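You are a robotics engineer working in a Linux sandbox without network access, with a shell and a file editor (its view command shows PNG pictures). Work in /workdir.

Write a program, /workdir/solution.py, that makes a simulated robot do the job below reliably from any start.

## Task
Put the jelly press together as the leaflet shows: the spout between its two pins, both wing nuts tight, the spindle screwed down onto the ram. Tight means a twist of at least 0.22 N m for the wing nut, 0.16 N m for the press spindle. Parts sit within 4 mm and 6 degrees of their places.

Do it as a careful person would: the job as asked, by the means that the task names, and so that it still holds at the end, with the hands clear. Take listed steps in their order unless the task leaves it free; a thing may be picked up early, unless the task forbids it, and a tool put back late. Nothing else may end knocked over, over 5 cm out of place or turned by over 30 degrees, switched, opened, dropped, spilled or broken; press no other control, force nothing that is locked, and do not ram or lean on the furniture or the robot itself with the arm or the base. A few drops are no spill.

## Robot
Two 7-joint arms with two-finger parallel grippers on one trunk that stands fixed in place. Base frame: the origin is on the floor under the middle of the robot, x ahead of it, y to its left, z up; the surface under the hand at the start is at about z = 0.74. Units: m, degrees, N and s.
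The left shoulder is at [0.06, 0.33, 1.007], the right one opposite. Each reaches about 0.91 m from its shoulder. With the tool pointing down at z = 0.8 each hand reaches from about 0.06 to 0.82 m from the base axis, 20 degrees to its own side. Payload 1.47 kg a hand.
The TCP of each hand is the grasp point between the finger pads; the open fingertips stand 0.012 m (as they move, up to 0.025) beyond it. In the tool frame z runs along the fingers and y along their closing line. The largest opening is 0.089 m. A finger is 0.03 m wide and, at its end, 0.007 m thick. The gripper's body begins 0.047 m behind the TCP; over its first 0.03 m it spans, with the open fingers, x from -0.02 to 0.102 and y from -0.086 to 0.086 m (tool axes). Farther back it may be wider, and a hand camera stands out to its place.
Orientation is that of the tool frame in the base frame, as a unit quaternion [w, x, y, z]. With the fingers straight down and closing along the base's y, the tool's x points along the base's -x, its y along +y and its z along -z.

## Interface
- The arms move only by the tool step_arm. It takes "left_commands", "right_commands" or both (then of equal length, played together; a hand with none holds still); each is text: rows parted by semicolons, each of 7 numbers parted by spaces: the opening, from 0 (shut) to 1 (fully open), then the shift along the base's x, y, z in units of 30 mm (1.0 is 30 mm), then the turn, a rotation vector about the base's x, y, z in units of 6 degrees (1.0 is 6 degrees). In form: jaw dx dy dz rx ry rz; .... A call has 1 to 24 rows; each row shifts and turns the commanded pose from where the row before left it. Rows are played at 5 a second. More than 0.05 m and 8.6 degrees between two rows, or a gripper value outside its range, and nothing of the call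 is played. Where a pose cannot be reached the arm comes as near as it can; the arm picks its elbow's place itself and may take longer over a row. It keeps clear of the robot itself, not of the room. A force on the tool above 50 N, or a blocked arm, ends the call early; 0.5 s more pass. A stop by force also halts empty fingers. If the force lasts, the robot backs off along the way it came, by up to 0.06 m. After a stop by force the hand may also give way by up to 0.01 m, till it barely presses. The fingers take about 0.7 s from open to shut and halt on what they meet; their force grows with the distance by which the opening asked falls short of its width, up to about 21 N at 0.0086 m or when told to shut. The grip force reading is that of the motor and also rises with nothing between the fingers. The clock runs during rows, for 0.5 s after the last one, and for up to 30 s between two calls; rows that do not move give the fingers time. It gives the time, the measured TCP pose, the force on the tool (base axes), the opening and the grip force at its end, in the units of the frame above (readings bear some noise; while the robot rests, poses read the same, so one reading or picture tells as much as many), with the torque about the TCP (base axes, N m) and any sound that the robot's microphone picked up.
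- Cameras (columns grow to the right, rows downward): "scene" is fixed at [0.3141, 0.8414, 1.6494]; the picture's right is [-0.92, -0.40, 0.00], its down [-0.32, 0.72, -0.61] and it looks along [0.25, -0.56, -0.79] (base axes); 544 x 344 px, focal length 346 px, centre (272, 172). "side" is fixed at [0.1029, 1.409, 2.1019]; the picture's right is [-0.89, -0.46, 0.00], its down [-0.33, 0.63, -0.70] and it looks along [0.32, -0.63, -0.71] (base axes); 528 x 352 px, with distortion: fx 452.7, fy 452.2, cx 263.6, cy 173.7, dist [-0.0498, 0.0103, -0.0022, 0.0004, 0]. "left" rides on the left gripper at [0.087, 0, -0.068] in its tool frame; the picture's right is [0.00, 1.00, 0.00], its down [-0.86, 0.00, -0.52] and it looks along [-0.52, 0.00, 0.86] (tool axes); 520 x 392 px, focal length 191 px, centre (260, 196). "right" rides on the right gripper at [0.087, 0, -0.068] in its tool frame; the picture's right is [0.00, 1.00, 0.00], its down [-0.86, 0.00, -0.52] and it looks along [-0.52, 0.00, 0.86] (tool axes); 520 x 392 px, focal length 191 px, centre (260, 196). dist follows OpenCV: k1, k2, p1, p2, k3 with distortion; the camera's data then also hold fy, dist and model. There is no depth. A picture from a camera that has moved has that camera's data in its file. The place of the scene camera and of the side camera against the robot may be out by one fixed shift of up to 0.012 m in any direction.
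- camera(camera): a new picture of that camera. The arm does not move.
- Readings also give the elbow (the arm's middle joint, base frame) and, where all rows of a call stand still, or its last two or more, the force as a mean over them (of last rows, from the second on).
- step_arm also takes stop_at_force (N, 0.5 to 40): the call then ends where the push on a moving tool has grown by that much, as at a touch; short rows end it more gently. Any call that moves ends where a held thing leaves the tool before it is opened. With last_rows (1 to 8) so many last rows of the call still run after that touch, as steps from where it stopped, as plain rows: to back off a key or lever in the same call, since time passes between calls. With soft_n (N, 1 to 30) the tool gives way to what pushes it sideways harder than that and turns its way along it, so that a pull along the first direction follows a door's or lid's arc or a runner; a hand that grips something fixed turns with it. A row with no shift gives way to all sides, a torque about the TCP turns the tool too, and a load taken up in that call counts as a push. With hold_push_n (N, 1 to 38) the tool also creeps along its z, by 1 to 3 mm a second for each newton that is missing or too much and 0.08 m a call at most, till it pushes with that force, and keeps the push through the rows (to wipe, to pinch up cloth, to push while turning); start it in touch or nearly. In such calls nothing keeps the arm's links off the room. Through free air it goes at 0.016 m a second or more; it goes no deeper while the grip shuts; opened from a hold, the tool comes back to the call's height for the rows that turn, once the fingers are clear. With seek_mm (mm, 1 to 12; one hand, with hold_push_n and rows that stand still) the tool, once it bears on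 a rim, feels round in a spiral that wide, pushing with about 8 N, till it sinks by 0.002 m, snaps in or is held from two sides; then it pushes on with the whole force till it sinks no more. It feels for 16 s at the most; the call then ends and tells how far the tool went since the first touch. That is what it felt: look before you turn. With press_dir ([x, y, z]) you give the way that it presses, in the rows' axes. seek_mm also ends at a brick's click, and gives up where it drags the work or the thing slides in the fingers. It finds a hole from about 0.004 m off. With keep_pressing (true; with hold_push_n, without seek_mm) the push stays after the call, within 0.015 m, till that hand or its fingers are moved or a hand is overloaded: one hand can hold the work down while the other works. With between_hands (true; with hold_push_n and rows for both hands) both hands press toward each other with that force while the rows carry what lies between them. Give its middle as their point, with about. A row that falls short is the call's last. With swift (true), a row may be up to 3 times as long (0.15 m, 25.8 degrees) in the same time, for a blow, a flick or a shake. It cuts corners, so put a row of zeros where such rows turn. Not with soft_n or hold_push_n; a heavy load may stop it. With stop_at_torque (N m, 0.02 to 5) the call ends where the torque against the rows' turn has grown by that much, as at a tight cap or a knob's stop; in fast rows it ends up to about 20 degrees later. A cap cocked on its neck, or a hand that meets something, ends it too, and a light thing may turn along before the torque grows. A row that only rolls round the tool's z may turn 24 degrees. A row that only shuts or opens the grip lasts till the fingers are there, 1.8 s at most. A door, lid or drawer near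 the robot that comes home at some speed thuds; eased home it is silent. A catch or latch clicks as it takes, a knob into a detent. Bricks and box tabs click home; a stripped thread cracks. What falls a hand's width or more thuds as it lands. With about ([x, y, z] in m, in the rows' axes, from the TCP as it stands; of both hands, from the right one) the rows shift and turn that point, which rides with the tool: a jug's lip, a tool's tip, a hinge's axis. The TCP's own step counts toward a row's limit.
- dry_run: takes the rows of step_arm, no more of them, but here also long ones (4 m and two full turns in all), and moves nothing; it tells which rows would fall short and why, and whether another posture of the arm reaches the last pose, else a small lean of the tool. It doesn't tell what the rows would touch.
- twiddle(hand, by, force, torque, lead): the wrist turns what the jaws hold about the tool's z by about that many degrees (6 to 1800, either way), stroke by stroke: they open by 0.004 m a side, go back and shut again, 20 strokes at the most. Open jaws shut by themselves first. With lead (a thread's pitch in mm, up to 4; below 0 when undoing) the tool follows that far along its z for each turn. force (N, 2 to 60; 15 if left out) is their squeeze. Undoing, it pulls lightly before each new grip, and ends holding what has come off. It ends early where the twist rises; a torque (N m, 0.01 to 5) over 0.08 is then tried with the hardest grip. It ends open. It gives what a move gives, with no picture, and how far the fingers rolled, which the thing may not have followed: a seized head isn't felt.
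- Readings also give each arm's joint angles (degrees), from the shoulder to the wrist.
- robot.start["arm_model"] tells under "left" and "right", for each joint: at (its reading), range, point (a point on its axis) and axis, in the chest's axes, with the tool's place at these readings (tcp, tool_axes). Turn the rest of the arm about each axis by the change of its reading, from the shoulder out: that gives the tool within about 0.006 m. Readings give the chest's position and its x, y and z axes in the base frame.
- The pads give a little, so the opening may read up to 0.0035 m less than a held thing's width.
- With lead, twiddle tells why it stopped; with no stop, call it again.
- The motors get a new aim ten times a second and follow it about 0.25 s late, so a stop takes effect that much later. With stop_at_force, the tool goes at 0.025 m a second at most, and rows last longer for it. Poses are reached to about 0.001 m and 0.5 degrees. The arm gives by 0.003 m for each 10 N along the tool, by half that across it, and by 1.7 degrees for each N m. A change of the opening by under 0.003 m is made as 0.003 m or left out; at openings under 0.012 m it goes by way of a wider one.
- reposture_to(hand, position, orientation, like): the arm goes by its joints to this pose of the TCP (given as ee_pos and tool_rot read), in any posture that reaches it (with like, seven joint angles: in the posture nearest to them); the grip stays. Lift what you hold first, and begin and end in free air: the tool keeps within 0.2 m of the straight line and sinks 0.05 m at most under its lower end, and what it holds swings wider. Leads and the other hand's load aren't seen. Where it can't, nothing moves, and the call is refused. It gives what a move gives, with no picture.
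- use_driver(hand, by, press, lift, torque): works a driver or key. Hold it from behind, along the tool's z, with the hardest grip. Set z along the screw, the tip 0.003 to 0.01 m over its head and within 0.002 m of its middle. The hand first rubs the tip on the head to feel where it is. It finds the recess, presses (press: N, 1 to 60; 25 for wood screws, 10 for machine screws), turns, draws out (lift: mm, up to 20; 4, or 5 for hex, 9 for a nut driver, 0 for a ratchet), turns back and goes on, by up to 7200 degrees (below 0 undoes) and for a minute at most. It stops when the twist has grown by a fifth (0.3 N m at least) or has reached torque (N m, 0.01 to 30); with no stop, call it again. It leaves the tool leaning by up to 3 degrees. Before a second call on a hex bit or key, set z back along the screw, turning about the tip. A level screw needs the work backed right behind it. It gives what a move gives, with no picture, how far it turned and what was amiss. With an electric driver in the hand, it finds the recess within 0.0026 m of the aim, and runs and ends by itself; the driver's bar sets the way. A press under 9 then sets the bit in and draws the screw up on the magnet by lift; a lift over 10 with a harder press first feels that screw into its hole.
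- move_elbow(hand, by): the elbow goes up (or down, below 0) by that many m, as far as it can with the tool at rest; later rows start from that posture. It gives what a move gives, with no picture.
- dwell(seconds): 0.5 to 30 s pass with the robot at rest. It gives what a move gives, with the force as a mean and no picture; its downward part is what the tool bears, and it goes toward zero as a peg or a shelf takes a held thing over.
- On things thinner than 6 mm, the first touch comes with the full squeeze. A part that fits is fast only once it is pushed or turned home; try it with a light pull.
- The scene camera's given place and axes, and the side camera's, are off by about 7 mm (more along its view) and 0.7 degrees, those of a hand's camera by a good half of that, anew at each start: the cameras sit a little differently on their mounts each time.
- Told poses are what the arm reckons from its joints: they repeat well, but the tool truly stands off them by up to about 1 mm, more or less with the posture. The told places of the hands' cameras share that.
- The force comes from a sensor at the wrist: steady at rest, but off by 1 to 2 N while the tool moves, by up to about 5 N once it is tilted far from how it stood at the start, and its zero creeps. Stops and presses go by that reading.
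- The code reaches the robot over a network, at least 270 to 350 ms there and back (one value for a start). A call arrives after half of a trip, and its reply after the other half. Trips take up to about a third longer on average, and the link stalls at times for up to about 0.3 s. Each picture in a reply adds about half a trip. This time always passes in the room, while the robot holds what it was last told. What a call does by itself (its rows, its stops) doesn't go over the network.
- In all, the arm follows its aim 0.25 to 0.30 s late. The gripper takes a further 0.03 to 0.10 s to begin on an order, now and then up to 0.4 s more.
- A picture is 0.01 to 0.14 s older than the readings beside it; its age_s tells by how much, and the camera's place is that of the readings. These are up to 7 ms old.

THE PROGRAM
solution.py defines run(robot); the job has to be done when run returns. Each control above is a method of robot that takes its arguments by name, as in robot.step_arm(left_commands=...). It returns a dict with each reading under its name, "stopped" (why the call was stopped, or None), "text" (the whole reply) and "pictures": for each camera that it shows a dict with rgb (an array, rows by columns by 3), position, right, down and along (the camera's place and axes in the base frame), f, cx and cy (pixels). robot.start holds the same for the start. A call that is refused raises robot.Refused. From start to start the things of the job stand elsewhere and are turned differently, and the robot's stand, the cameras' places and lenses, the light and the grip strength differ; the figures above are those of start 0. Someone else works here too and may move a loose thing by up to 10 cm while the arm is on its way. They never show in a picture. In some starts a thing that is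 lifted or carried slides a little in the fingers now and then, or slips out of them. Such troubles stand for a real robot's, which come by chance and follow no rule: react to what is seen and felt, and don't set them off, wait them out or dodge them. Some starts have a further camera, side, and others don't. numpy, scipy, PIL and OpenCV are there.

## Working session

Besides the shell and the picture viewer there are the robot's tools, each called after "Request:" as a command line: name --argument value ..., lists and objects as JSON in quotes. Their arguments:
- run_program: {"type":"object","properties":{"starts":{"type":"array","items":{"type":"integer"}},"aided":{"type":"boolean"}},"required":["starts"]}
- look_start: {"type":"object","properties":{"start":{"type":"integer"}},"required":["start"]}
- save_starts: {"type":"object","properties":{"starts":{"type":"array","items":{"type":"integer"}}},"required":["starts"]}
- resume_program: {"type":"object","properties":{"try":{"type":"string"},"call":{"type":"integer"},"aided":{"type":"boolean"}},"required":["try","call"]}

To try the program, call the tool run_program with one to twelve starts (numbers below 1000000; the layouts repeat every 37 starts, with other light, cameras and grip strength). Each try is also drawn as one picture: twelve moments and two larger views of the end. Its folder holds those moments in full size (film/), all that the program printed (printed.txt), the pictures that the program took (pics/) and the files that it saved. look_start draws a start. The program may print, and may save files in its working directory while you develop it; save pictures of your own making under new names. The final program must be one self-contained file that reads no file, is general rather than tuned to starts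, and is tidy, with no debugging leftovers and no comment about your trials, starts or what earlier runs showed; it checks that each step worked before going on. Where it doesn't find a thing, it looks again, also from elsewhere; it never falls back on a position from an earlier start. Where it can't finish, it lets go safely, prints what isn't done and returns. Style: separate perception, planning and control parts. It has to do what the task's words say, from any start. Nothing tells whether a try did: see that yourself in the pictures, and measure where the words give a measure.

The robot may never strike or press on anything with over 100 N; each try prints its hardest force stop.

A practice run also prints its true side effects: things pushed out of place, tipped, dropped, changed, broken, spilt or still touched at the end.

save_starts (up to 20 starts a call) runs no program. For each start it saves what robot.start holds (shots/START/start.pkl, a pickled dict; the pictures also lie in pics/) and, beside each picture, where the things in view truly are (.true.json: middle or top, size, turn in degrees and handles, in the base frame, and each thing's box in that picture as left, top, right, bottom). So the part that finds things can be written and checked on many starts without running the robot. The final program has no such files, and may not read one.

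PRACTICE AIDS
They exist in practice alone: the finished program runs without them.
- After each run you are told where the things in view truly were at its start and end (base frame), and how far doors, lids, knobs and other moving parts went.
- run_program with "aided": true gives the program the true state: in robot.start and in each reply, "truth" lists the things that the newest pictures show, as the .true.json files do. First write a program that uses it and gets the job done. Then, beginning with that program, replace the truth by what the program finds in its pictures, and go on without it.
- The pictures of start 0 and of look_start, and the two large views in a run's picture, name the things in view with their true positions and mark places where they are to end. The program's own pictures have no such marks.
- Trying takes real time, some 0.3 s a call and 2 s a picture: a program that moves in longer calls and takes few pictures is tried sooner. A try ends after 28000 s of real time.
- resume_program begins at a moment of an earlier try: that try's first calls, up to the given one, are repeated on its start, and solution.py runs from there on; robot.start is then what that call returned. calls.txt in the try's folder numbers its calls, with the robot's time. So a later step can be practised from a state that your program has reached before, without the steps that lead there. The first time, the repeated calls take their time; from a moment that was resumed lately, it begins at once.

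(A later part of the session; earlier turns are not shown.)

```bash
cd /workdir && cat src/a_geometry.py src/b_parts.py
```

```text
"""Assemble the jelly press in the order of its leaflet.

The file has five parts: geometry (poses and part models), perception (finding the parts in
pictures), planning (reach, clearance, choice of grips), control (arm motions and touches) and
the job itself. Lengths are in metres and angles in radians unless a name says otherwise.
"""
import copy
import heapq
import itertools
from collections import namedtuple
from functools import cached_property, lru_cache

import cv2
import numpy as np
from scipy import ndimage
from scipy.linalg import block_diag
from scipy.spatial import ConvexHull, cKDTree

# =============================================================================================
# Geometry
# =============================================================================================

MM = 0.001
DEG = np.pi / 180
TABLE = 0.74
X, Y, Z = np.eye(3)
HANDS = ("left", "right")


def norm(v):
    return np.linalg.norm(v, axis=-1)


def unit(v):
    v = np.asarray(v, float)
    return v / np.maximum(norm(v), 1e-12)[..., None]


def wrap(angle, period=2 * np.pi):
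    return (angle + period / 2) % period - period / 2


def heading(angle):
    return np.array([np.cos(angle), np.sin(angle), 0.0])


def azimuth(v):
    return np.arctan2(v[1], v[0])


def turn(vector):
    """The pose that turns by a rotation vector."""
    pose = np.eye(4)
    pose[:3, :3] = cv2.Rodrigues(np.asarray(vector, float))[0]
    return pose


def turn_vector(pose):
    r = pose[:3, :3]
    axis = np.array([r[2, 1] - r[1, 2], r[0, 2] - r[2, 0], r[1, 0] - r[0, 1]]) / 2
    sine, cosine = norm(axis), (np.trace(r) - 1) / 2
    if sine < 1e-3 and cosine < 0:
        return cv2.Rodrigues(np.ascontiguousarray(r))[0].ravel()
    return axis * (np.arctan2(sine, cosine) / sine if sine > 1e-9 else 1.0)


def shift(x=0.0, y=0.0, z=0.0):
    pose = np.eye(4)
    pose[:3, 3] = x, y, z
    return pose


def place(x, y, z, yaw=0.0):
    return shift(x, y, z) @ turn(Z * yaw)


def inverse(pose):
    out = np.eye(4)
    out[:3, :3] = pose[:3, :3].T
    out[:3, 3] = -pose[:3, :3].T @ pose[:3, 3]
    return out


def carry(pose, points):
    return np.asarray(points) @ pose[:3, :3].T + pose[:3, 3]


def origin(pose):
    return pose[:3, 3]


def yaw_of(pose):
    return azimuth(pose[:3, 0])


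def tilt_of(pose):
    return np.arccos(np.clip(pose[2, 2], -1, 1))


def turned_about(point, vector):
    """The motion that turns by a rotation vector about a point."""
    return shift(*point) @ turn(vector) @ shift(*-np.asarray(point))


def apart(first, second):
    """The distance and the angle between two poses."""
    return norm(origin(first) - origin(second)), norm(turn_vector(inverse(first) @ second))


def raised(pose, height):
    return shift(z=height) @ pose


def polygon(apothem, sides, first_side=0.0):
    angles = first_side + (np.arange(sides) - 0.5) * 2 * np.pi / sides
    return apothem / np.cos(np.pi / sides) * np.c_[np.cos(angles), np.sin(angles)]


def prism(outline, low, high):
    """Corners of an upright prism; this and the next three helpers take millimetres."""
    return MM * np.array([(x, y, z) for z in (low, high) for x, y in outline], float)


def box(xs, ys, zs):
    return MM * np.array(list(itertools.product(xs, ys, zs)), float)


def lathe(*profile, sides=24, at=(0, 0)):
    """Corners of a round body given as (radius, height) pairs."""
    rim = polygon(2 / (1 + 1 / np.cos(np.pi / sides)), sides)
    return MM * np.array([(*(r * p + at), z) for r, z in profile for p in rim])


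def wall(inner, outer, low, high):
    """The convex pieces of a wall between two closed outlines."""
    return [prism([inner[i - 1], inner[i], outer[i], outer[i - 1]], low, high)
            for i in range(len(inner))]


def repeated(solids, count):
    return [carry(turn(Z * 2 * np.pi * i / count), s) for i in range(count) for s in solids]


Edges = namedtuple("Edges", "points along first second sharp")
Faces = namedtuple("Faces", "points normals")


class Shape:
    """A rigid body made of convex solids, with points sampled on its edges and faces."""

    def __init__(self, solids, spacing=4 * MM):
        self.solids, self.spacing = solids, spacing
        self.corners = np.vstack(solids)
        self.low, self.high = self.corners.min(0), self.corners.max(0)
        self.middle = (self.low + self.high) / 2
        self.radius = norm(self.corners - self.middle).max()
        self.hulls = [ConvexHull(s) for s in solids]
        planes = [np.unique(h.equations.round(6), axis=0) for h in self.hulls]
        self.planes = np.vstack(planes)
        self.first_plane = np.cumsum([0] + [len(p) for p in planes[:-1]])

    @cached_property
    def edges(self):
        rows = []
        for hull in self.hulls:
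            for i, neighbours in enumerate(hull.neighbors):
                for j in neighbours[neighbours > i]:
                    first, second = hull.equations[[i, j], :3]
                    if first @ second > 0.9995:
                        continue
                    a, b = hull.points[np.intersect1d(hull.simplices[i], hull.simplices[j])]
                    count = max(1, round(norm(b - a) / self.spacing))
                    rows += [(a + (b - a) * (k + 0.5) / count, unit(b - a), first, second)
                             for k in range(count)]
        points, along, first, second = np.array(rows).transpose(1, 0, 2)
        around = [np.cos(a) * unit(first + second) + np.sin(a) * unit(first - second)
                  for a in np.linspace(0.1, 6.4, 12, endpoint=False)]
        buried = sum(self.distance(points + 0.3 * MM * way) < 0 for way in around)
        own = sum((np.sum(way * first, 1) < 0) & (np.sum(way * second, 1) < 0) for way in around)
        real = (buried <= own) | (buried < 5) | ((buried > 7) & (buried < 11))
        sharp = np.sum(first * second, 1) < 0.78
        return Edges(*(column[real] for column in (points, along, first, second, sharp)))

    @cached_property
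    def faces(self):
        corners = np.vstack([h.points[h.simplices] for h in self.hulls])
        normals = np.vstack([h.equations[:, :3] for h in self.hulls])
        area = norm(np.cross(corners[:, 1] - corners[:, 0], corners[:, 2] - corners[:, 0])) / 2
        count = int(area.sum() / (1.25 * self.spacing) ** 2) + 1
        face = np.searchsorted(np.cumsum(area), (np.arange(count) + 0.5) * area.sum() / count)
        chance = np.random.default_rng(0)
        points = np.einsum("ni,nij->nj", chance.dirichlet(np.ones(3), count), corners[face])
        outer = chance.permutation(
            np.flatnonzero(self.distance(points + 0.3 * MM * normals[face]) > 0))
        return Faces(points[outer], normals[face][outer])

    @cached_property
    def cloud(self):
        return np.vstack([self.faces.points, self.edges.points, self.corners])

    def distance(self, points):
        """A lower bound of each point's distance from the body; negative inside it."""
        heights = points @ self.planes[:, :3].T + self.planes[:, 3]
        return np.maximum.reduceat(heights, self.first_plane, axis=1).min(1)

    def gap(self, points, enough):
        """The least distance of any of the points, or enough if all are farther."""
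        near = points[np.all((points > self.low - enough) & (points < self.high + enough), 1)]
        return min(enough, self.distance(near).min()) if len(near) else enough

    def entry(self, starts, ends, grow=-0.3 * MM):
        """The share of each way, from start to end, after which it enters the body; else 1."""
        planes = self.planes.astype(np.float32)
        start = (starts @ planes[:, :3].T + planes[:, 3] - grow).astype(np.float32)
        rate = (ends - starts).astype(np.float32) @ planes[:, :3].T
        crossing = -start / np.where(np.abs(rate) < 1e-9, 1e-9, rate)
        enter = np.maximum.reduceat(np.where(rate <= -1e-9, crossing, 0), self.first_plane, axis=1)
        leave = np.minimum.reduceat(np.where(rate > -1e-9, crossing, 1), self.first_plane, axis=1)
        return np.where(np.maximum(enter, 0) < np.minimum(leave, 1), enter, 1).min(1).clip(0)

    def outline(self, eye):
        """Indices of the edge points that show as lines from the eye."""
        edges = self.edges
        sight = eye - edges.points
        first, second = (np.sum(n * sight, 1) > 0 for n in (edges.first, edges.second))
        index = np.flatnonzero((first != second) | (first & edges.sharp))
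        return index[self.entry(eye, edges.points[index]) == 1]


# Part models. Each has its origin in the middle of its foot, and z up as it is assembled.

POST = 112 * MM           # from the stand's middle to each post, along its x
PLATE = 32 * MM           # height of the stand's plate
POST_TOP = 160 * MM       # height of the shoulders that bear the yoke
STUD_TOP = 190 * MM
SOCKET = 56 * MM          # from the ring's middle to each socket's middle
NINTH = 40 * DEG


def bored(inner, outer, low, high, at=(0, 0), sides=12):
    return wall(polygon(inner, sides) + at, polygon(outer, sides) + at, low, high)


def stand_solids():
    ear = [(x, y * side) for x, y in ((90, 24), (122, 24), (132, 20), (136, 10))
           for side in (1, -1)]
    half = [prism(ear, 20, 32), lathe((7.5, 32), (7.5, 160), at=(112, 0), sides=16),
            lathe((3.8, 160), (3.8, 190), at=(112, 0), sides=12)]
    half += [lathe((3, 32), (3, 38.5), (1.2, 43), at=at, sides=10)
             for at in ((24.2, -95.4), (62.5, 74))]
    return [lathe((104, 20), (104, 32), sides=40)] + half + [s * (-1, 1, 1) for s in half]


def pan_solids():
    def arc(radius):
        gap = np.arcsin(15.7 / radius)
        return radius * np.array([heading(a)[:2] for a in np.linspace(gap, 2 * np.pi - gap, 35)])

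    spout = [np.vstack([box((86.6, 92), ys, (4, 19.6)), box((122,), ys, (4, 8))])
             for ys in ((15.7, 18.8), (-15.7, -18.8))]
    floor = [prism(arc(92.1), 0, 4), box((80, 122), (-18.8, 18.8), (0, 4))]
    boss = np.vstack([prism(polygon(43.3, 9), 4, 9), prism(polygon(40.3, 9), 12, 12)])
    return wall(arc(88), arc(92.1), 4, 19.4)[1:] + spout + floor + [boss]


def ring_solids():
    slope = np.tan(NINTH / 2)

    def band(inner, outer, height):
        return prism([(r, r * slope * side) for r in (inner, outer) for side in (1, -1)], 0, height)

    webs = [prism([(r, side * y) for r in (49.8, 62.2) for y in (15.75, r * slope)], 4, 18)
            for side in (1, -1)]
    return repeated([band(44, 49.8, 18), band(49.8, 62.2, 4), band(62.2, 68, 18)] + webs, 9)


def stave_solids():
    return [box((-15.3, 15.3), (-5.9, 5.9), (0, 77.3)),
            np.vstack([box((-13.5, 13.5), (-3, 3), (77.3, 93)),
                       box((-11.8, 11.8), (-1.3, 1.3), (95.4,))])]


def yoke_solids():
    def edge(*xs):
        return [(x, np.interp(x, (20, 128), (17.4, 10.7))) for x in xs]

    def across(*xs):
        return prism([(x, y * side) for x, y in edge(*xs) for side in (1, -1)], 0, 16)

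    half = [across(8, 20, 106), across(118, 127.5), box((-8, 8), (8, 17.4), (0, 16))]
    half += [prism([(x, y * side) for x, w in edge(106, 118) for y in (6, w)], 0, 16)
             for side in (1, -1)]
    return repeated(half + bored(4.9, 8.6, 0, 16, (112, 0)), 2) + bored(6, 13.3, 0, 22, sides=16)


def nut_solids():
    rings = ((3.7, 0), (3.7, 12.2), (9, 0), (7.2, 12.2))
    hub = [MM * np.array([(*polygon(r, 12)[j], z) for r, z in rings for j in (i - 1, i)])
           for i in range(12)]
    wing = [(r, y, z) for r, z in ((6.4, 2.2), (20.6, 9.2), (22.5, 20.8), (14.2, 22.2), (6, 11))
            for y in (-1.7, 1.7)]
    return hub + repeated([MM * np.array(wing)], 2)


def spindle_solids():
    lobe = [(0, 0), (18.3, -10.6), (25.9, -3.1), (25.9, 3.1), (18.3, 10.6)]
    return [lathe((5.8, 0), (5.8, 60), sides=12)] + repeated([prism(lobe, 60, 74.6)], 6)


def rack_solids():
    xs = (-70, -57, -43, -7, 7, 43, 57, 70)
    ys = (-75, -62.6, -29.4, -16.6, 16.6, 29.4, 62.6, 75)
    bars = [box(xs[i:i + 2], (-75, 75), (0, 22)) for i in (0, 2, 4, 6)]
    webs = [box(xs[i:i + 2], ys[j:j + 2], (0, 22)) for i in (1, 3, 5) for j in (0, 2, 4, 6)]
    return bars + webs + [box((-69, 69), (-74, 74), (0, 8))]


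def board_solids():
    block = [box((70, 88.5), (-25, 25), (8, 35)), box((101.5, 120), (-25, 25), (8, 35)),
             box((88.5, 101.5), (6.5, 25), (8, 35)), box((88.5, 101.5), (-25, -6.5), (8, 35)),
             box((88.5, 101.5), (-6.5, 6.5), (8, 11))]
    return block + [box((-125, 125), (-35.8, 35.8), (0, 8)), box((-4.7, 59.7), (-3.7, 3.7), (8, 16))]


SHAPES = {
    "stand": Shape(stand_solids()),
    "pan": Shape(pan_solids()),
    "ring": Shape(ring_solids(), 3 * MM),
    "stave": Shape(stave_solids(), 2.5 * MM),
    "hoop": Shape(wall(polygon(60, 9), polygon(64.3, 9), 0, 15.8), 3 * MM),
    "ram": Shape([lathe((47.5, 0), (47.5, 15.2), sides=32), lathe((15.6, 15.2), (15.6, 95.8))]),
    "yoke": Shape(yoke_solids(), 3 * MM),
    "washer": Shape(bored(4, 10.9, 0, 3.6, sides=16), 1.5 * MM),
    "nut": Shape(nut_solids(), 1.5 * MM),
    "spindle": Shape(spindle_solids(), 2.5 * MM),
    "rack": Shape(rack_solids()),
    "board": Shape(board_solids()),
}

# The gripper, in the tool frame.

WIDEST = 0.089
DOWN = np.diag([-1.0, 1.0, -1.0, 1.0])


def finger_length(opening):
    """How far the fingertips stand beyond the TCP."""
    return np.sqrt(0.055 ** 2 - (opening / 2 - 0.009) ** 2) - 0.0299


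@lru_cache(maxsize=None)
def gripper_shape(millimetres):
    pad, tip = millimetres / 2, finger_length(millimetres * MM) / MM
    finger = [box((-15, 15), (pad, pad + 7), (tip - 8, tip)),
              box((-15, 15), (pad, pad + 12.5), (tip - 46, tip - 7)),
              MM * np.array([(x, pad + y, tip - z) for x in (-14, 14) for y, z in
                             ((4, 40), (13, 40), (26, 52), (42, 60), (42, 70), (4, 66))]),
              MM * np.array([(x, y, z) for x in (-14, 14) for y, z in
                             ((pad + 3, tip - 46), (12, -76), (50, -85), (pad + 42, tip - 68))])]
    body = [np.vstack([box((-22, 27), (-52, 52), (-46,)), box((-26, 32), (-54, 54), (-66,))]),
            np.vstack([box((-26, 32), (-54, 54), (-66,)), box((-38, 38), (-54, 54), (-150,))]),
            lathe((41, -250), (41, -150), sides=12), box((-59, -30), (-17, 17), (-124, -79)),
            box((72, 110), (-16, 16), (-101, -63)),
            np.vstack([box((30, 40), (-9, 9), (-135, -105)), box((80,), (-9, 9), (-100, -75))])]
    return Shape(finger + [s * (1, -1, 1) for s in finger] + body)


def gripper(opening):
    return gripper_shape(round(opening / MM))


def open_fingertips():
    """The ends of the open fingers, as closely as they show in a picture."""
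    pad, tip = WIDEST / 2 / MM + 0.3, finger_length(WIDEST) / MM
    finger = np.vstack([box((-14.7, 14.7), (pad, pad + thickness), (tip - back,))
                        for back, thickness in ((1.3, 7), (40, 9.2))])
    return Shape([finger, finger * (1, -1, 1)], 2 * MM)


def tool_pose(point, yaw, lean=np.zeros(3)):
    """A tool that points down with its camera facing yaw, then leans by a rotation vector."""
    return shift(*point) @ turn(lean) @ turn(Z * yaw) @ DOWN


def yaw_and_lean(tool):
    axis = np.cross(-Z, tool[:3, 2])
    lean = unit(axis) * np.arctan2(norm(axis), -tool[2, 2])
    return azimuth(-(turn(-lean) @ tool)[:3, 0]), lean


def lean_of(tools):
    return np.arccos(np.clip(-tools[..., 2, 2], -1, 1))
```

```bash
cd /workdir && cat src/c_fit.py src/d_map.py
```

```text
# =============================================================================================
# Perception: pictures, and fitting part models to their edges
# =============================================================================================

CAMERA_ON_TOOL = np.array([[0.0, -0.8560, -0.5170, 0.0866],
                           [1.0, 0.0, 0.0, 0.0],
                           [0.0, -0.5170, 0.8560, -0.0674],
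                           [0.0, 0.0, 0.0, 1.0]])

# How a pose may be off: each column is one likely shift and turn, in the base's axes.
FLAT = np.diag([0.02, 0.02, 0, 0, 0, 0.3])
ROUND = np.diag([0.02, 0.02, 0, 0, 0, 0])
LOOSE = np.diag([0.02, 0.02, 0.01, 0.2, 0.2, 0.3])
UPWARD = np.diag([0, 0, MM, 0, 0, 0])

# How a camera may be off, in its own axes, once its picture of the fingers is right.
MOUNT_SPREAD = np.diag([0.5 * MM, 0.5 * MM, 1.5 * MM] + [0.4 * DEG] * 3)
MOUNT_SPREAD[:3, 3:] = np.cross(carry(inverse(CAMERA_ON_TOOL), 0.005 * Z), 0.4 * DEG * np.eye(3)).T

# How each paint looks against the table: the mean and spread of its brightness; then for redness
# and for yellowness the value at the table's brightness, its slope with brightness, its spread.
PALETTE = {
    "table": (0.0, 0.25, 0.0, -0.07, 0.018, -0.01, -0.22, 0.04),
    "green": (-0.55, 0.45, -0.29, 0.35, 0.11, -0.22, -0.29, 0.05),
    "white": (0.33, 0.22, -0.04, -0.07, 0.025, -0.27, -0.19, 0.045),
    "grey": (-0.6, 0.55, -0.09, 0.02, 0.04, -0.375, -0.04, 0.06),
    "black": (-1.8, 0.45, -0.09, 0.0, 0.035, -0.38, 0.0, 0.05),
    "oak": (-0.8, 0.48, 0.12, -0.12, 0.036, -0.025, -0.27, 0.056),
    "walnut": (-0.9, 0.42, 0.17, -0.13, 0.04, -0.2, -0.2, 0.06),
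    "red": (-1.2, 0.53, 0.13, -0.515, 0.1, -0.14, -0.18, 0.08),
}


class Thing:
    """A part in the room: its kind, its model and where it is believed to be."""

    def __init__(self, kind, pose, shape=None):
        self.kind, self.pose = kind, pose
        self.shape = shape or SHAPES[kind]
        self.fitted = False

    @property
    def middle(self):
        return carry(self.pose, self.shape.middle)

    @property
    def cloud(self):
        return carry(self.pose, self.shape.cloud)

    def moved(self, pose):
        return Thing(self.kind, pose, self.shape)

    def entry(self, starts, ends, grow=-0.3 * MM):
        """The share of each way, from start to end, after which it enters the thing; else 1."""
        starts = np.broadcast_to(starts, ends.shape)
        ways, offsets = ends - starts, self.middle - starts
        along = np.clip(np.sum(ways * offsets, 1) / np.sum(ways * ways, 1), 0, 1)
        near = norm(ways * along[:, None] - offsets) < self.shape.radius + abs(grow)
        shares = np.ones(len(ends))
        if near.any():
            back = inverse(self.pose)
            shares[near] = self.shape.entry(carry(back, starts[near]), carry(back, ends[near]), grow)
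        return shares


def ground_under(things, points, top=TABLE + 0.06):
    """The height of what lies under each point, from a given height down."""
    ends = points * (1, 1, 0) + TABLE * Z
    shares = [thing.entry(ends + (top - TABLE) * Z, ends, 0) for thing in things]
    return top + (TABLE - top) * np.min([np.ones(len(points))] + shares, 0)


class Lens:
    """How a hand's camera truly sits against its told place."""

    def __init__(self):
        self.error, self.hands = np.eye(4), {}


class View:
    """One picture from a hand's camera."""

    def __init__(self, picture, lens, opening):
        self.rgb = np.asarray(picture["rgb"], np.float32) / 255
        self.lens, self.opening = lens, opening
        self.focal = picture["f"]
        self.centre = np.array([picture["cx"], picture["cy"]]) - 0.5
        self.told = np.eye(4)
        self.told[:3] = np.array([picture[k] for k in ("right", "down", "along", "position")]).T
        left, _, right = np.linalg.svd(self.told[:3, :3])
        self.told[:3, :3] = left @ right

    @property
    def tool(self):
        return self.told @ inverse(CAMERA_ON_TOOL)

    @property
    def pose(self):
        return self.told @ self.lens.error

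    @property
    def eye(self):
        return origin(self.pose)

    def project(self, points):
        """Pixel places and depths of points."""
        local = carry(inverse(self.pose), points)
        depth = np.maximum(local[..., 2], 1e-3)
        return self.centre + self.focal * local[..., :2] / depth[..., None], depth

    def slopes(self, points):
        """How the pixel places of points change as these move: one 2 x 3 matrix for each."""
        pixels, depth = self.project(points)
        axes = self.pose[:3, :3].T
        return ((self.focal * axes[:2] - (pixels - self.centre)[..., None] * axes[2])
                / depth[:, None, None])

    def at_height(self, pixels, z):
        """Where the rays through pixels meet a level plane."""
        flat = (np.asarray(pixels, float) - self.centre) / self.focal
        rays = np.concatenate([flat, np.ones_like(flat[..., :1])], -1) @ self.pose[:3, :3].T
        return self.eye + rays * ((z - self.eye[2]) / np.minimum(rays[..., 2], -1e-3))[..., None]

    def sample(self, image, pixels, how=cv2.INTER_LINEAR):
        grid = np.asarray(pixels, np.float32)
        flat = grid.reshape(-1, 2)
        padded = np.zeros((-(-len(flat) // 512) * 512 + 512, 2), np.float32)
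        padded[:len(flat)] = flat
        values = cv2.remap(image, padded.reshape(-1, 512, 2), None, how,
                           borderMode=cv2.BORDER_REPLICATE)
        return values.reshape(-1, *image.shape[2:])[:len(flat)].reshape(
            grid.shape[:-1] + image.shape[2:])

    def silhouette(self, solids, pose):
        mask = np.zeros(self.rgb.shape[:2], np.uint8)
        pixels, depth = self.project(carry(pose, np.vstack(solids)))
        pixels = np.c_[(pixels * 8).round(), depth > 0.01].astype(np.int32)
        for corners in np.split(pixels, np.cumsum([len(s) for s in solids[:-1]])):
            corners = corners[corners[:, 2] > 0, :2]
            if len(corners) > 2:
                cv2.fillConvexPoly(mask, cv2.convexHull(corners), 1, shift=3)
        return mask

    def covered(self, things, margin=1):
        """The pixels that things cover, with a margin in pixels."""
        mask = np.zeros(self.rgb.shape[:2], np.uint8)
        for thing in things:
            mask |= self.silhouette(thing.shape.solids, thing.pose)
        return cv2.dilate(mask, np.ones((2 * margin + 1,) * 2, np.uint8))

    @property
    def hand(self):
        """The pixels that the camera's own gripper covers."""
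        shape = gripper(self.opening)
        if shape not in self.lens.hands:
            mask = self.silhouette(shape.solids[:9], self.tool)
            self.lens.hands[shape] = cv2.dilate(mask, np.ones((9, 9), np.uint8))
        return self.lens.hands[shape]

    @cached_property
    def tones(self):
        """Each pixel's brightness, redness and yellowness, as logarithms, against the table's."""
        red, green, blue = np.log(cv2.GaussianBlur(self.rgb, (3, 3), 0.6) + 0.03).transpose(2, 0, 1)
        tones = np.dstack([(red + green + blue) / 3, red - green, green - blue])
        some = tones[::3, ::3][self.hand[::3, ::3] == 0]
        table = np.array([-0.5, 0.09, 0.41])
        for spread in ((0.6, 0.13, 0.17), (0.5, 0.07, 0.1), (0.5, 0.05, 0.08)):
            alike = some[norm((some - table) / spread) < 1]
            if len(alike) > 100:
                table = np.median(alike, 0)
        return (tones - table).astype(np.float32)

    @cached_property
    def paints(self):
        """For each paint, how likely each pixel is to show it; a speck is unlike its surround."""
        light, red, yellow = self.tones.transpose(2, 0, 1)
        noise = 1 + 0.5 * np.minimum(light, 0) ** 2
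        odds = {}
        for name, (mean, spread, *lines) in PALETTE.items():
            square = ((light - mean) / spread) ** 2
            for tone, (at, slope, width) in zip((red, yellow), (lines[:3], lines[3:])):
                square += ((tone - at - slope * light) / (width * noise)) ** 2
            odds[name] = (1 + square / 8) ** -5.5 / (spread * lines[2] * lines[5] * noise ** 2)
        total = sum(odds.values()) + 2
        paints = {name: (value / total).astype(np.float32) for name, value in odds.items()}
        surround = cv2.medianBlur((self.rgb * 255).astype(np.uint8), 41) / np.float32(255)
        contrast = np.log((cv2.GaussianBlur(self.rgb, (3, 3), 0.6) + 0.1) / (surround + 0.1))
        paints["speck"] = 1 - np.exp(-np.sum(contrast ** 2, -1) / np.float32(0.12))
        return paints

    def imagined(self, tool):
        """The same camera at another pose of the tool, to tell what it would show."""
        other = copy.copy(self)
        other.told = tool @ CAMERA_ON_TOOL
        return other

    def shows(self, points, others=()):
        """Which points lie in the picture, clear of the gripper and of other things."""
        pixels, depth = self.project(points)
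        limit = np.array(self.rgb.shape[1::-1]) - 5
        seen = (depth > 0.03) & np.all((pixels > 4) & (pixels < limit), -1)
        seen &= self.sample(self.hand, pixels, cv2.INTER_NEAREST) == 0
        for other in others:
            seen[seen] = other.entry(self.eye, points[seen]) == 1
        return seen


def visible_edges(view, thing, others):
    """Indices of the thing's edge points that should show in the view."""
    index = thing.shape.outline(carry(inverse(thing.pose), view.eye))
    points = carry(thing.pose, thing.shape.edges.points[index])
    return index[view.shows(points, [o for o in others if o is not thing])]


def edge_normals(view, thing, index):
    """Edge points in the room, their pixel places, picture normals and the normals' slopes."""
    points = carry(thing.pose, thing.shape.edges.points[index])
    slopes = view.slopes(points)
    tangent = np.einsum("nij,nj->ni", slopes, thing.shape.edges.along[index] @ thing.pose[:3, :3].T)
    normal = unit(tangent[:, ::-1] * (1, -1))
    return points, view.project(points)[0], normal, np.einsum("ni,nij->nj", normal, slopes)


def find_edges(view, pixels, normal, reach):
    """Offset and contrast of the likeliest picture edge across each expected one."""
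    steps = np.arange(-np.ceil(2 * reach) - 2, np.ceil(2 * reach) + 2.1, 0.5)
    line = pixels[:, None] + steps[:, None] * normal[:, None]
    side = (normal[:, ::-1] * (1, -1))[:, None]
    colours = sum(view.sample(view.rgb, line + k * side, cv2.INTER_CUBIC) for k in (-1, 0, 1)) / 3
    light = 0.15 + (colours[:, 3:] + colours[:, :-3]).mean(-1) / 2
    contrast = norm(colours[:, 3:] - colours[:, :-3])
    steps = steps[:-3] + 0.75
    before, here, after = contrast[:, :-2], contrast[:, 1:-1], contrast[:, 2:]
    relative = here / light[:, 1:-1]
    merit = np.where((here >= before) & (here > after),
                     relative / (relative + 0.4) * np.exp(-0.5 * (steps[1:-1] / reach) ** 2), 0)
    best = np.arange(len(pixels)), merit.argmax(1)
    bend = np.minimum((before - 2 * here + after)[best], -1e-6)
    offset = steps[1:-1][best[1]] + np.clip(0.25 * (before - after)[best] / bend, -0.25, 0.25)
    return offset, np.where(merit[best] > 0, relative[best], 0)


def aim_lens(views):
    """Shift the lens of some pictures with open jaws till the fingers show where they are."""
    view, fingers = views[0], Thing("fingers", views[0].tool, open_fingertips())
    light = np.percentile([each.rgb.mean(-1) for each in views], 75, 0)
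    light = np.clip(3 * light / np.median(light) - 1, 0, 1).astype(np.float32)
    edges = fingers.shape.edges
    first, second = (np.sum(normals * (origin(CAMERA_ON_TOOL) - edges.points), 1) > 0
                     for normals in (edges.first, edges.second))
    rim = np.flatnonzero((first != second) & (edges.points[:, 2] > -0.02))
    for step, count, blur in ((3, 6, 4), (1, 3, 1.5), (0.3, 3, 1), (0.1, 3, 1)):
        shifts = box(*[step * np.arange(-count, count + 1)] * 3)
        points, _, normal, _ = edge_normals(view, fingers, rim)
        pixels = view.project(points - shifts[:, None] @ view.pose[:3, :3].T)[0]
        outer, inner = (view.sample(cv2.GaussianBlur(light, (0, 0), blur), pixels + side * normal)
                        for side in (blur, -blur))
        view.lens.error = view.lens.error @ shift(*shifts[np.abs(outer - inner).sum(1).argmax()])
    view.lens.hands.clear()


def twist_rows(slopes, points, centre):
    return np.hstack([slopes, np.cross(points - centre, slopes)])


def twisted(pose, step, centre):
    return shift(*step[:3]) @ turned_about(centre, step[3:]) @ pose


def fit(things, spreads, views, others=(), reaches=(4, 2.8, 2, 1.4, 1, 1), lenses=(), focus=None):
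    """Move things, and any given lenses, until their edges lie on those in the pictures.

    Each round looks for edges within one of the reaches, in pixels. Edges near a given focus
    count most.
    """
    spread = block_diag(*spreads, *[MOUNT_SPREAD] * len(lenses))
    total, shown = np.zeros(len(spread)), {}
    for count, reach in enumerate(reaches):
        matrix, vector = np.zeros((len(spread),) * 2), np.zeros(len(spread))
        for (i, thing), view in itertools.product(enumerate(things), views):
            if count % 3 == 0:
                shown[i, view] = visible_edges(view, thing, {*things, *others})
            if len(shown[i, view]) < 4:
                continue
            points, pixels, normal, slopes = edge_normals(view, thing, shown[i, view])
            offset, contrast = find_edges(view, pixels, normal, reach)
            weight = (contrast ** 2 / (contrast ** 2 + 0.05)
                      / (1 + (offset / (0.6 * reach)) ** 2) ** 2 / reach ** 2)
            if focus is not None:
                weight *= 0.05 + np.exp(-(norm(points - focus) / 0.04) ** 2)
            rows = np.zeros((len(points), len(spread)))
            rows[:, 6 * i:6 * i + 6] = twist_rows(slopes, points, thing.middle)
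            if view.lens in lenses:
                k = 6 * (len(things) + lenses.index(view.lens))
                rows[:, k:k + 6] = -twist_rows(slopes @ view.pose[:3, :3],
                                               carry(inverse(view.pose), points), 0)
            matrix += rows.T @ (rows * weight[:, None])
            vector += rows.T @ (offset * weight)
        step = np.linalg.solve(spread.T @ matrix @ spread + np.eye(len(spread)),
                               spread.T @ vector - total)
        total += step
        moves = (spread @ step).reshape(-1, 6)
        for thing, move in zip(things, moves):
            thing.pose = twisted(thing.pose, move, thing.middle)
        for lens, move in zip(lenses, moves[len(things):]):
            lens.error = lens.error @ twisted(np.eye(4), move, np.zeros(3))


def hinge(thing, point, vector):
    """The shift and turn of a thing's middle as it turns a little about a point."""
    return np.r_[np.cross(vector, thing.middle - point), vector]


def play_in_hand(thing, tool):
    """How a held thing may be off: it slides down; a wide one also sags and skews on the pads."""
    pads, axes = carry(tool, 0.018 * Z), tool[:3, :3].T
    sag = np.cross(thing.middle - pads, -Z) * 1.5 * DEG / 0.06
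    skew = DEG * (1.0 if thing.shape.radius > 0.06 else 0.05)
    return np.array([np.r_[Z * MM, 0, 0, 0], hinge(thing, pads, sag),
                     np.r_[axes[0] * (0.1 * MM + 0.05 * skew), 0, 0, 0],
                     np.r_[axes[1] * (0.05 * MM + 0.02 * skew), 0, 0, 0],
                     hinge(thing, pads, axes[1] * skew), hinge(thing, pads, axes[2] * skew)]).T


def edge_support(thing, views, others=()):
    """The share of the thing's expected edges that the pictures confirm, and their number."""
    marks = [np.zeros(0)]
    for view in views:
        index = visible_edges(view, thing, others)
        if len(index):
            _, pixels, normal, _ = edge_normals(view, thing, index)
            offset, contrast = find_edges(view, pixels, normal, 1.0)
            marks.append(contrast ** 2 / (contrast ** 2 + 0.03) * np.exp(-(offset / 1.0) ** 2))
    marks = np.concatenate(marks)
    return marks.sum() / (len(marks) + 5), len(marks)


# =============================================================================================
# Perception: the table, and what stands on it besides the parts
# =============================================================================================


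def grid(low, high, cell, z=TABLE):
    """Points of a level grid; the first index runs along x and the second along y."""
    xs, ys = (np.arange(a, b, cell) for a, b in zip(low[:2], high[:2]))
    return np.stack(np.broadcast_arrays(xs[:, None], ys, z), -1)


def depth_inside(outline, points):
    """How far points lie inside a convex outline; negative outside it."""
    sides = ConvexHull(outline).equations
    return -(np.asarray(points)[..., :2] @ sides[:, :2].T + sides[:, 2]).max(-1)


def grown(outline, margin):
    around = np.reshape(outline, (-1, 1, 2)) + polygon(margin, 8)
    return cv2.convexHull(around.reshape(-1, 2).astype(np.float32))[:, 0]


def table_outline(views):
    """The rectangle round the largest level patch that has the table's colour."""
    cells = grid((-0.3, -1.3), (1.3, 1.3), 0.01)
    votes, seen = np.zeros((2, *cells.shape[:2]))
    for view in views:
        pixels, distance = view.project(cells)[0], norm(cells - view.eye)
        glare = view.sample(view.rgb, pixels).min(-1) > 0.93
        weight = (view.shows(cells) & ~glare & (distance < 1.1)) / distance ** 2
        votes += weight * (view.sample(view.paints["table"], pixels) > 0.5)
        seen += weight
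    patch = ndimage.binary_opening(votes > 0.45 * seen, np.ones((3, 3)))
    labels, count = ndimage.label(ndimage.binary_dilation(patch, iterations=3))
    if not count:
        return None
    largest = patch & (labels == np.bincount(labels[patch]).argmax())
    return cv2.boxPoints(cv2.minAreaRect(cells[largest][:, :2].astype(np.float32)))


def find_clutter(views, things, *regions, cell=0.01):
    """Convex things round whatever hides the table from every side and is no known thing."""
    cells = grid(regions[-1].min(0), regions[-1].max(0), cell)
    bare = [(view.paints["table"] > 0.5).astype(np.float32) for view in views]
    known = [view.covered(things, 2) for view in views]

    def see_through(points):
        clear, blocked = np.zeros((2, *points.shape[:-1]))
        for view, table, mask in zip(views, bare, known):
            pixels = view.project(points)[0]
            counts = (view.shows(points) & (norm(points - view.eye) < 0.8)
                      & (view.sample(view.rgb, pixels).min(-1) < 0.93))
            table = view.sample(table, pixels) > 0.5
            clear += counts & table
            blocked += counts & ~table & (view.sample(mask, pixels, cv2.INTER_NEAREST) == 0)
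        return clear, blocked

    clear, blocked = see_through(cells)
    footprint = (blocked >= 2) & (clear <= 0.15 * blocked)
    footprint &= np.all([depth_inside(region, cells) > cell for region in regions], 0)
    footprint = ndimage.binary_opening(footprint, np.ones((2, 2)))
    labels, count = ndimage.label(footprint, np.ones((3, 3)))
    room = ndimage.distance_transform_edt(footprint) * cell
    clutter = []
    for patch in (labels == k + 1 for k in range(count)):
        heights = np.arange(0, min(0.3, 6 * room[patch].max()), cell)
        columns = cells[patch][:, None] + heights[:, None] * Z
        clear, blocked = see_through(columns)
        solid = columns[np.minimum.accumulate((clear <= 0.15 * blocked), axis=1)]
        corners = (solid[:, None] + box((-6, 6), (-6, 6), (0, 10))).reshape(-1, 3)
        shape = Shape([corners[ConvexHull(corners).vertices]], 6 * MM)
        clutter.append(Thing("clutter", np.eye(4), shape))
    return clutter
```

```bash
cd /workdir && cat src/e_search.py src/e_world.py
```

```text
# =============================================================================================
# Perception: searching for parts
# =============================================================================================

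# How many there are of a kind; its paints; how many turns about its z leave it the same (0 if it
# is round); the turns in which it rests on a flat top; the least merit at which it is believed.
Kind = namedtuple("Kind", "count paints symmetry rests least")
UPRIGHT = np.zeros(3)
KINDS = {
    "stand": Kind(1, ("green",), 1, (UPRIGHT,), 0.25),
    "yoke": Kind(1, ("green",), 2, (UPRIGHT,), 0.25),
    "ring": Kind(1, ("grey", "black"), 9, (UPRIGHT,), 0.25),
    "rack": Kind(1, ("walnut",), 2, (UPRIGHT,), 0.25),
    "board": Kind(1, ("walnut",), 1, (UPRIGHT,), 0.25),
    "hoop": Kind(1, ("red",), 9, (UPRIGHT,), 0.25),
    "pan": Kind(1, ("white",), 1, (UPRIGHT,), 0.17),
    "stave": Kind(9, ("oak",), 2, (UPRIGHT, X * 90 * DEG, Y * 90 * DEG), 0.37),
    "ram": Kind(1, ("walnut", "oak"), 0, (UPRIGHT, X * 111 * DEG), 0.25),
    "spindle": Kind(1, ("black", "grey"), 6, (X * 90 * DEG,), 0.25),
    "washer": Kind(2, ("white", "grey"), 0, (UPRIGHT,), 0.45),
    "nut": Kind(2, ("speck",), 2, (UPRIGHT, X * 98 * DEG), 0.47),
}
SUPPORTS = ("rack", "board")
SPINDLE_SEAT = shift(95 * MM, 0, 11 * MM)     # in the frame of the board


def resting(shape, vector):
    """The pose in which a turned body rests on z = 0 with its middle over the origin."""
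    pose = turn(vector)
    x, y, _ = carry(pose, shape.middle)
    return shift(-x, -y, -carry(pose, shape.corners)[:, 2].min()) @ pose if norm(vector) else pose


def painted(view, kind):
    return sum(view.paints[name] for name in KINDS[kind].paints)


def best_views(views, point, count):
    showing = [view for view in views if view.shows(point + 0.02 * np.array([X, Y, -X, -Y])).any()]
    return sorted(showing, key=lambda view: norm(view.eye - point))[:count]


def evidence(views, images, masks, cells, levels, cell):
    """For a stack of level grids, the mean over the views of what they show at each cell."""
    sums = np.zeros((levels, *cells.shape[:2], 2), np.float32)
    for view, image, mask in zip(views, images, masks):
        pair = np.dstack([image, np.ones_like(image)]) * (mask == 0)[..., None]
        weight = (view.project(cells)[1] > 0.05) * (0.4 / norm(cells - view.eye)) ** 2
        weight = np.repeat(weight[..., None], 2, -1).astype(np.float32)
        lens = np.array([[view.focal, 0, view.centre[0]], [0, view.focal, view.centre[1]],
                         [0, 0, 1]]) @ view.pose[:3, :3].T
        for level in range(levels):
            plane = np.c_[cell * Y, cell * X, cells[0, 0] + level * cell * Z - view.eye]
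            sums[level] += weight * cv2.warpPerspective(
                pair, lens @ plane, cells.shape[1::-1],
                flags=cv2.INTER_LINEAR | cv2.WARP_INVERSE_MAP)
    return sums[..., 0] / (sums[..., 1] + 0.3)


def probes_of(thing, cell):
    """Points just inside a thing's edges, which count for it, and beside it, which count against."""
    shape = thing.shape
    outward = unit(shape.edges.first + shape.edges.second)
    inner, outer = (shape.edges.points + k * outward for k in (-0.6 * cell, 1.6 * cell))
    inner = carry(thing.pose, inner[shape.distance(inner) < 0.3 * MM])
    outer = carry(thing.pose, outer[shape.distance(outer) > cell])
    outer = outer[thing.entry(outer + 0.2 * Z, outer - 0.2 * Z) == 1]
    count = int(np.clip(shape.radius / MM * 1.5, 50, 200))
    inner, outer = (p[np.linspace(0, len(p) - 1, count).astype(int)] for p in (inner, outer))
    return np.vstack([inner, outer]), np.repeat([1, -0.7], count).astype(np.float32) / count


def likely_poses(kind, views, known, region):
    """Poses within a convex region at which the kind's paints fill its model, best first."""
    shape, (count, paints, symmetry, rests, _) = SHAPES[kind], KINDS[kind]
    cell = 4 * MM if shape.radius > 0.03 else 2.5 * MM
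    cells = grid(region.min(0) - shape.radius - 0.04, region.max(0) + shape.radius + 0.04, cell)
    masked = [thing for thing in known if thing.kind not in SUPPORTS or "walnut" in paints]
    top = 0.02 + max(carry(resting(shape, vector), shape.corners)[:, 2].max() for vector in rests)
    images = [np.maximum(painted(view, kind), 0.3 - 0.3 * view.paints["table"])
              if kind != "nut" else painted(view, kind) for view in views]
    volume = evidence(views, images, [view.covered(masked) | view.hand for view in views],
                      cells, int(top / cell) + 2, cell)
    inside = depth_inside(region, cells) > 0
    nearest = ndimage.distance_transform_edt((volume.max(0) < 0.35) | ~inside) * cell
    hollow = max(shape.distance(shape.middle[None])[0], 0)
    middles = np.argwhere(inside & (nearest < hollow + 3 * cell))
    if not len(middles):
        return []
    feet = cells[tuple(middles.T)]
    feet[:, 2] = ground_under(known, feet)
    strides = np.array(volume.strides)[[1, 2, 0]] // volume.itemsize
    starts = np.c_[middles, np.round((feet[:, 2] - TABLE) / cell)].astype(int) @ strides
    found = []
    for vector in rests:
        rest = resting(shape, vector)
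        probes, weights = probes_of(Thing(kind, rest), cell)
        period = 2 * np.pi / (1 if norm(vector) else symmetry or np.inf)
        steps = max(1, int(np.ceil(period / min(20 * DEG, 1.6 * cell / shape.radius))))
        for k in range(steps):
            spin = turn(Z * period * k / steps)
            spots = np.round(carry(spin, probes) / cell).astype(int)
            spots[:, 2] = np.clip(spots[:, 2], 0, len(volume) - 1)
            scores = volume.take(starts[:, None] + spots @ strides, mode="clip") @ weights
            for _ in range(count + 6):
                i = scores.argmax()
                if scores[i] < 0.08:
                    break
                found.append((scores[i], shift(*feet[i]) @ spin @ rest))
                scores[np.abs(middles - middles[i]).max(1) * cell < 0.016] = 0
    return [pose for _, pose in sorted(found, key=lambda pair: -pair[0])]


def paint_share(thing, views, others):
    """The share of the thing's expected surface that shows its paints."""
    faces, normals = (column[:300] for column in thing.shape.faces)
    points, normals = carry(thing.pose, faces), normals @ thing.pose[:3, :3].T
    marks = [np.zeros(3)]
    for view in views:
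        front = points[np.sum(unit(view.eye - points) * normals, 1) > 0.3]
        shown = front[view.shows(front, [other for other in others if other is not thing])]
        marks.append(view.sample(painted(view, thing.kind), view.project(shown)[0]))
    return np.concatenate(marks).mean()


def merit(thing, views, others):
    return edge_support(thing, views, others)[0] * np.sqrt(paint_share(thing, views, others))


def freedom(thing):
    """How a loose thing may be moved in a fit."""
    lying = tilt_of(thing.pose) > 5 * DEG
    if lying and thing.kind == "stave":
        return LOOSE
    spread = FLAT if KINDS[thing.kind].symmetry or lying else ROUND
    return spread + UPWARD * (thing.pose[2, 3] > TABLE + MM)


def overlap(first, second):
    if norm(first.middle - second.middle) > first.shape.radius + second.shape.radius:
        return False
    points = carry(inverse(second.pose) @ first.pose, first.shape.faces.points[:60])
    return np.mean(second.shape.distance(points) < 1.5 * MM) > 0.25


def polish(thing, views, others):
    """Refit a thing from nearby poses for as long as that helps; tell its merit."""
    symmetry, extent = KINDS[thing.kind].symmetry, norm(thing.shape.corners[:, :2]).max()
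    slide, swing = min(0.012, extent / 4), min(0.012 / extent, 15 * DEG)
    moves = [shift(*way * slide) for way in (X, -X, Y, -Y)]
    if thing.shape.high[0] > 2 * thing.shape.high[1]:
        moves += [shift(2.2 * slide), shift(-2.2 * slide)]
    moves += [turn(Z * angle) for angle in (swing, -swing, np.pi)[:(0, 3, 2)[min(symmetry, 2)]]]
    views, others = best_views(views, thing.middle, 6), [o for o in others if o is not thing]
    best, tried = -1, [np.eye(4)]
    for _ in range(4):
        rivals = [thing.moved(thing.pose @ move) for move in tried]
        for rival in rivals:
            fit([rival], [freedom(rival)], views, others, (2.8, 2, 1.4, 1, 1))
        merits = [merit(rival, views, others) for rival in rivals]
        if max(merits) < best + 0.01:
            break
        best, thing.pose, tried = max(merits), rivals[np.argmax(merits)].pose, moves
    return best


def search(kind, views, known, region, wanted):
    """The likeliest further things of a kind, each fitted to the pictures, with their merits."""
    shape, least, found = SHAPES[kind], KINDS[kind].least, []
    poses = [board.pose @ SPINDLE_SEAT @ turn(Z * k * 30 * DEG) for board in known for k in (0, 1)
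             if (board.kind, kind) == ("board", "spindle")]
    poses += likely_poses(kind, views, known, region)
    distinct = (9 if KINDS[kind].symmetry == 9 else 25) * DEG
    while poses and len(found) < wanted + (10 if shape.radius < 0.03 else 4):
        middle = carry(poses[0], shape.middle)
        near = [norm(carry(pose, shape.middle) - middle) < 0.02 for pose in poses]
        rivals = []
        for pose in itertools.compress(poses, near):
            if len(rivals) < 5 and all(apart(pose, other.pose)[1] > distinct for other in rivals):
                rivals.append(Thing(kind, pose))
        close = best_views(views, middle, 6)
        others = known + [thing for thing, value in found if value > least]
        for thing in rivals:
            fit([thing], [freedom(thing)], close, others)
        merits = [merit(thing, close, others) for thing in rivals]
        best, value = rivals[np.argmax(merits)], max(merits)
        if 0.5 * least < value < 0.55:
            value = polish(best, close, others)
        poses = [pose for pose, gone in zip(poses, near)
                 if not gone and not (value > least and overlap(Thing(kind, pose), best))]
        if not any(overlap(best, other) for other in others if other.kind not in SUPPORTS):
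            found.append((best, value))
        if sum(value > least + 0.1 for _, value in found) >= wanted:
            break
    return sorted(found, key=lambda pair: -pair[1])


# =============================================================================================
# Perception: what is believed about the room
# =============================================================================================

LARGE = ("stand", "yoke", "ring", "rack", "board", "hoop", "pan")
SMALL = ("washer", "nut")


class World:
    """The table and the things on it."""

    def __init__(self):
        self.things, self.outline = [], None

    def every(self, kind):
        return [thing for thing in self.things if thing.kind == kind]

    def loose(self, kind):
        return [thing for thing in self.every(kind) if not thing.fitted]

    def fitted(self, kind):
        return [thing for thing in self.every(kind) if thing.fitted]

    def besides(self, *things):
        return [thing for thing in self.things if thing not in things]

    def missing(self, kind):
        return KINDS[kind].count - len(self.every(kind))

    def chart(self, views, lenses):
        """Find the table and the things in a first survey, and calibrate the lenses on them."""
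        region = grown(self.outline, 0.02)
        for lens in lenses:
            aim_lens([view for view in views if view.lens is lens])
        self.find(LARGE, views, region, 0.7)
        fit(self.things, [FLAT] * len(self.things), views, (), (4, 3, 3, 2, 2, 1.4), lenses)
        self.things = [thing for thing in self.things
                       if polish(thing, views, self.things) > KINDS[thing.kind].least]
        for kinds in (LARGE, ("stave", "ram", "spindle")):
            self.find(kinds, views, region)
            fit(self.things, [freedom(thing) for thing in self.things], views, (),
                (2, 2, 1.4, 1.4, 1, 1), lenses)
        self.things += find_clutter(views, self.things, self.outline)
        for board in self.every("board"):
            self.find(("washer",), views, grown(board.cloud[:, :2], 0.01))

    def find(self, kinds, views, region, leniency=1.0):
        """Search a region for the missing things of some kinds."""
        for kind in filter(self.missing, kinds):
            known = [thing for thing in self.things if thing.kind != "clutter"
                     or (kind in SMALL and thing.shape.high[2] > TABLE + 0.05)]
            found = search(kind, views, known, region, self.missing(kind))
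            note("found", kind, [(round(v, 2), t.middle.round(3), round(tilt_of(t.pose) / DEG)) for t, v in found[:self.missing(kind) + 1]])
            self.things += [thing for thing, value in found[:self.missing(kind)]
                            if value > leniency * KINDS[kind].least]

    def take_stock(self, views, region, kinds):
        """From new pictures, forget what has left a region and look there for what is missing."""
        for thing in list(self.things):
            if thing.fitted or depth_inside(region, thing.middle) < 0:
                continue
            if thing.kind == "clutter":
                gone = thing.shape.radius < 0.1
            else:
                gone = (self.in_sight(thing, views)
                        and polish(thing, views, self.things) < 0.8 * KINDS[thing.kind].least)
            if gone:
                note("gone", thing.kind, thing.middle)
                self.things.remove(thing)
        self.find([kind for kind in KINDS if kind in kinds or kind not in SMALL], views, region)
        self.things += find_clutter(views, self.things, self.outline, region)

    def in_sight(self, thing, views):
        """Whether the pictures would show enough of a thing to tell that it is there."""
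        points = carry(thing.pose, thing.shape.faces.points[:60])
        return any(norm(view.eye - thing.middle) < 0.5
                   and view.shows(points, self.besides(thing)).mean() > 0.55 for view in views)

    def refit(self, thing, view, spread, starts, focus=None):
        """The best fit to one picture that is found from some poses, and its merit."""
        others, fits = self.besides(thing), []
        widest = np.clip(3 * MM * view.focal / norm(view.eye - thing.middle), 2.5, 6)
        for start in starts:
            trial, value = thing.moved(start), -1
            for _ in range(4):
                rival = trial.moved(trial.pose)
                fit([rival], [spread], [view], others, [*np.geomspace(widest, 1, 6), 1], focus=focus)
                gain = merit(rival, [view], others) - value
                if gain < 0.02:
                    break
                trial, value = rival, value + gain
            fits.append((trial.pose, value))
        return max(fits, key=lambda pair: pair[1])

    def confirm(self, thing, view, spread=None, focus=None):
        """Refit a thing to a new picture, if that bears it out; far only on clear evidence."""
        spread, others = freedom(thing) if spread is None else spread, self.besides(thing)
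        steady = thing.moved(thing.pose)
        fit([steady], [spread * 0.025], [view], others, (1.4, 1.4, 1, 1), focus=focus)
        pose, value = steady.pose, merit(steady, [view], others)
        far, more = self.refit(thing, view, spread, [thing.pose], focus)
        note("confirm", thing.kind, round(value, 2), (steady.middle - thing.middle) / MM, round(more, 2), (thing.moved(far).middle - thing.middle) / MM, turn_vector(far @ inverse(thing.pose)) / DEG)
        if more > value + 0.04:
            pose, value = far, more
        if value < 0.6 * KINDS[thing.kind].least:
            return not self.in_sight(thing, [view])
        thing.pose = pose
        return True

    def check_in_hand(self, thing, view):
        """Refit a held thing; far only if the picture clearly shows that it has slid."""
        others, play = self.besides(thing), play_in_hand(thing, view.tool)

        def support(trial):
            return edge_support(trial, [view], others)[0]

        sags = np.arange(-1, 3.1, 0.5) if norm(play[3:, 1]) > 0.5 * DEG else [0]
        trials = [thing.moved(raised(twisted(thing.pose, sag * play[:, 1], thing.middle), -drop))
                  for drop in np.arange(-2, 15, 1.5) * MM for sag in sags]
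        steady, trials = thing.moved(thing.pose), sorted(trials, key=support)[-3:]
        fit([steady], [play * 0.3], [view], others, (2, 1.4, 1, 1))
        for trial in trials:
            fit([trial], [play], [view], others, (4, 2.8, 2, 1.4, 1, 1))
        slid = max(trials, key=support)
        best = slid if support(slid) > support(steady) + 0.04 else steady
        note("inhand", thing.kind, round(support(steady), 2), round(support(slid), 2), ((best.middle - thing.middle) @ view.tool[:3, :3] / MM).round(1), (turn_vector(best.pose @ inverse(thing.pose)) @ view.tool[:3, :3] / DEG).round(1), "MOVED" * int(apart(best.pose, thing.pose)[0] > 1.5 * MM))
        thing.pose = best.pose
```

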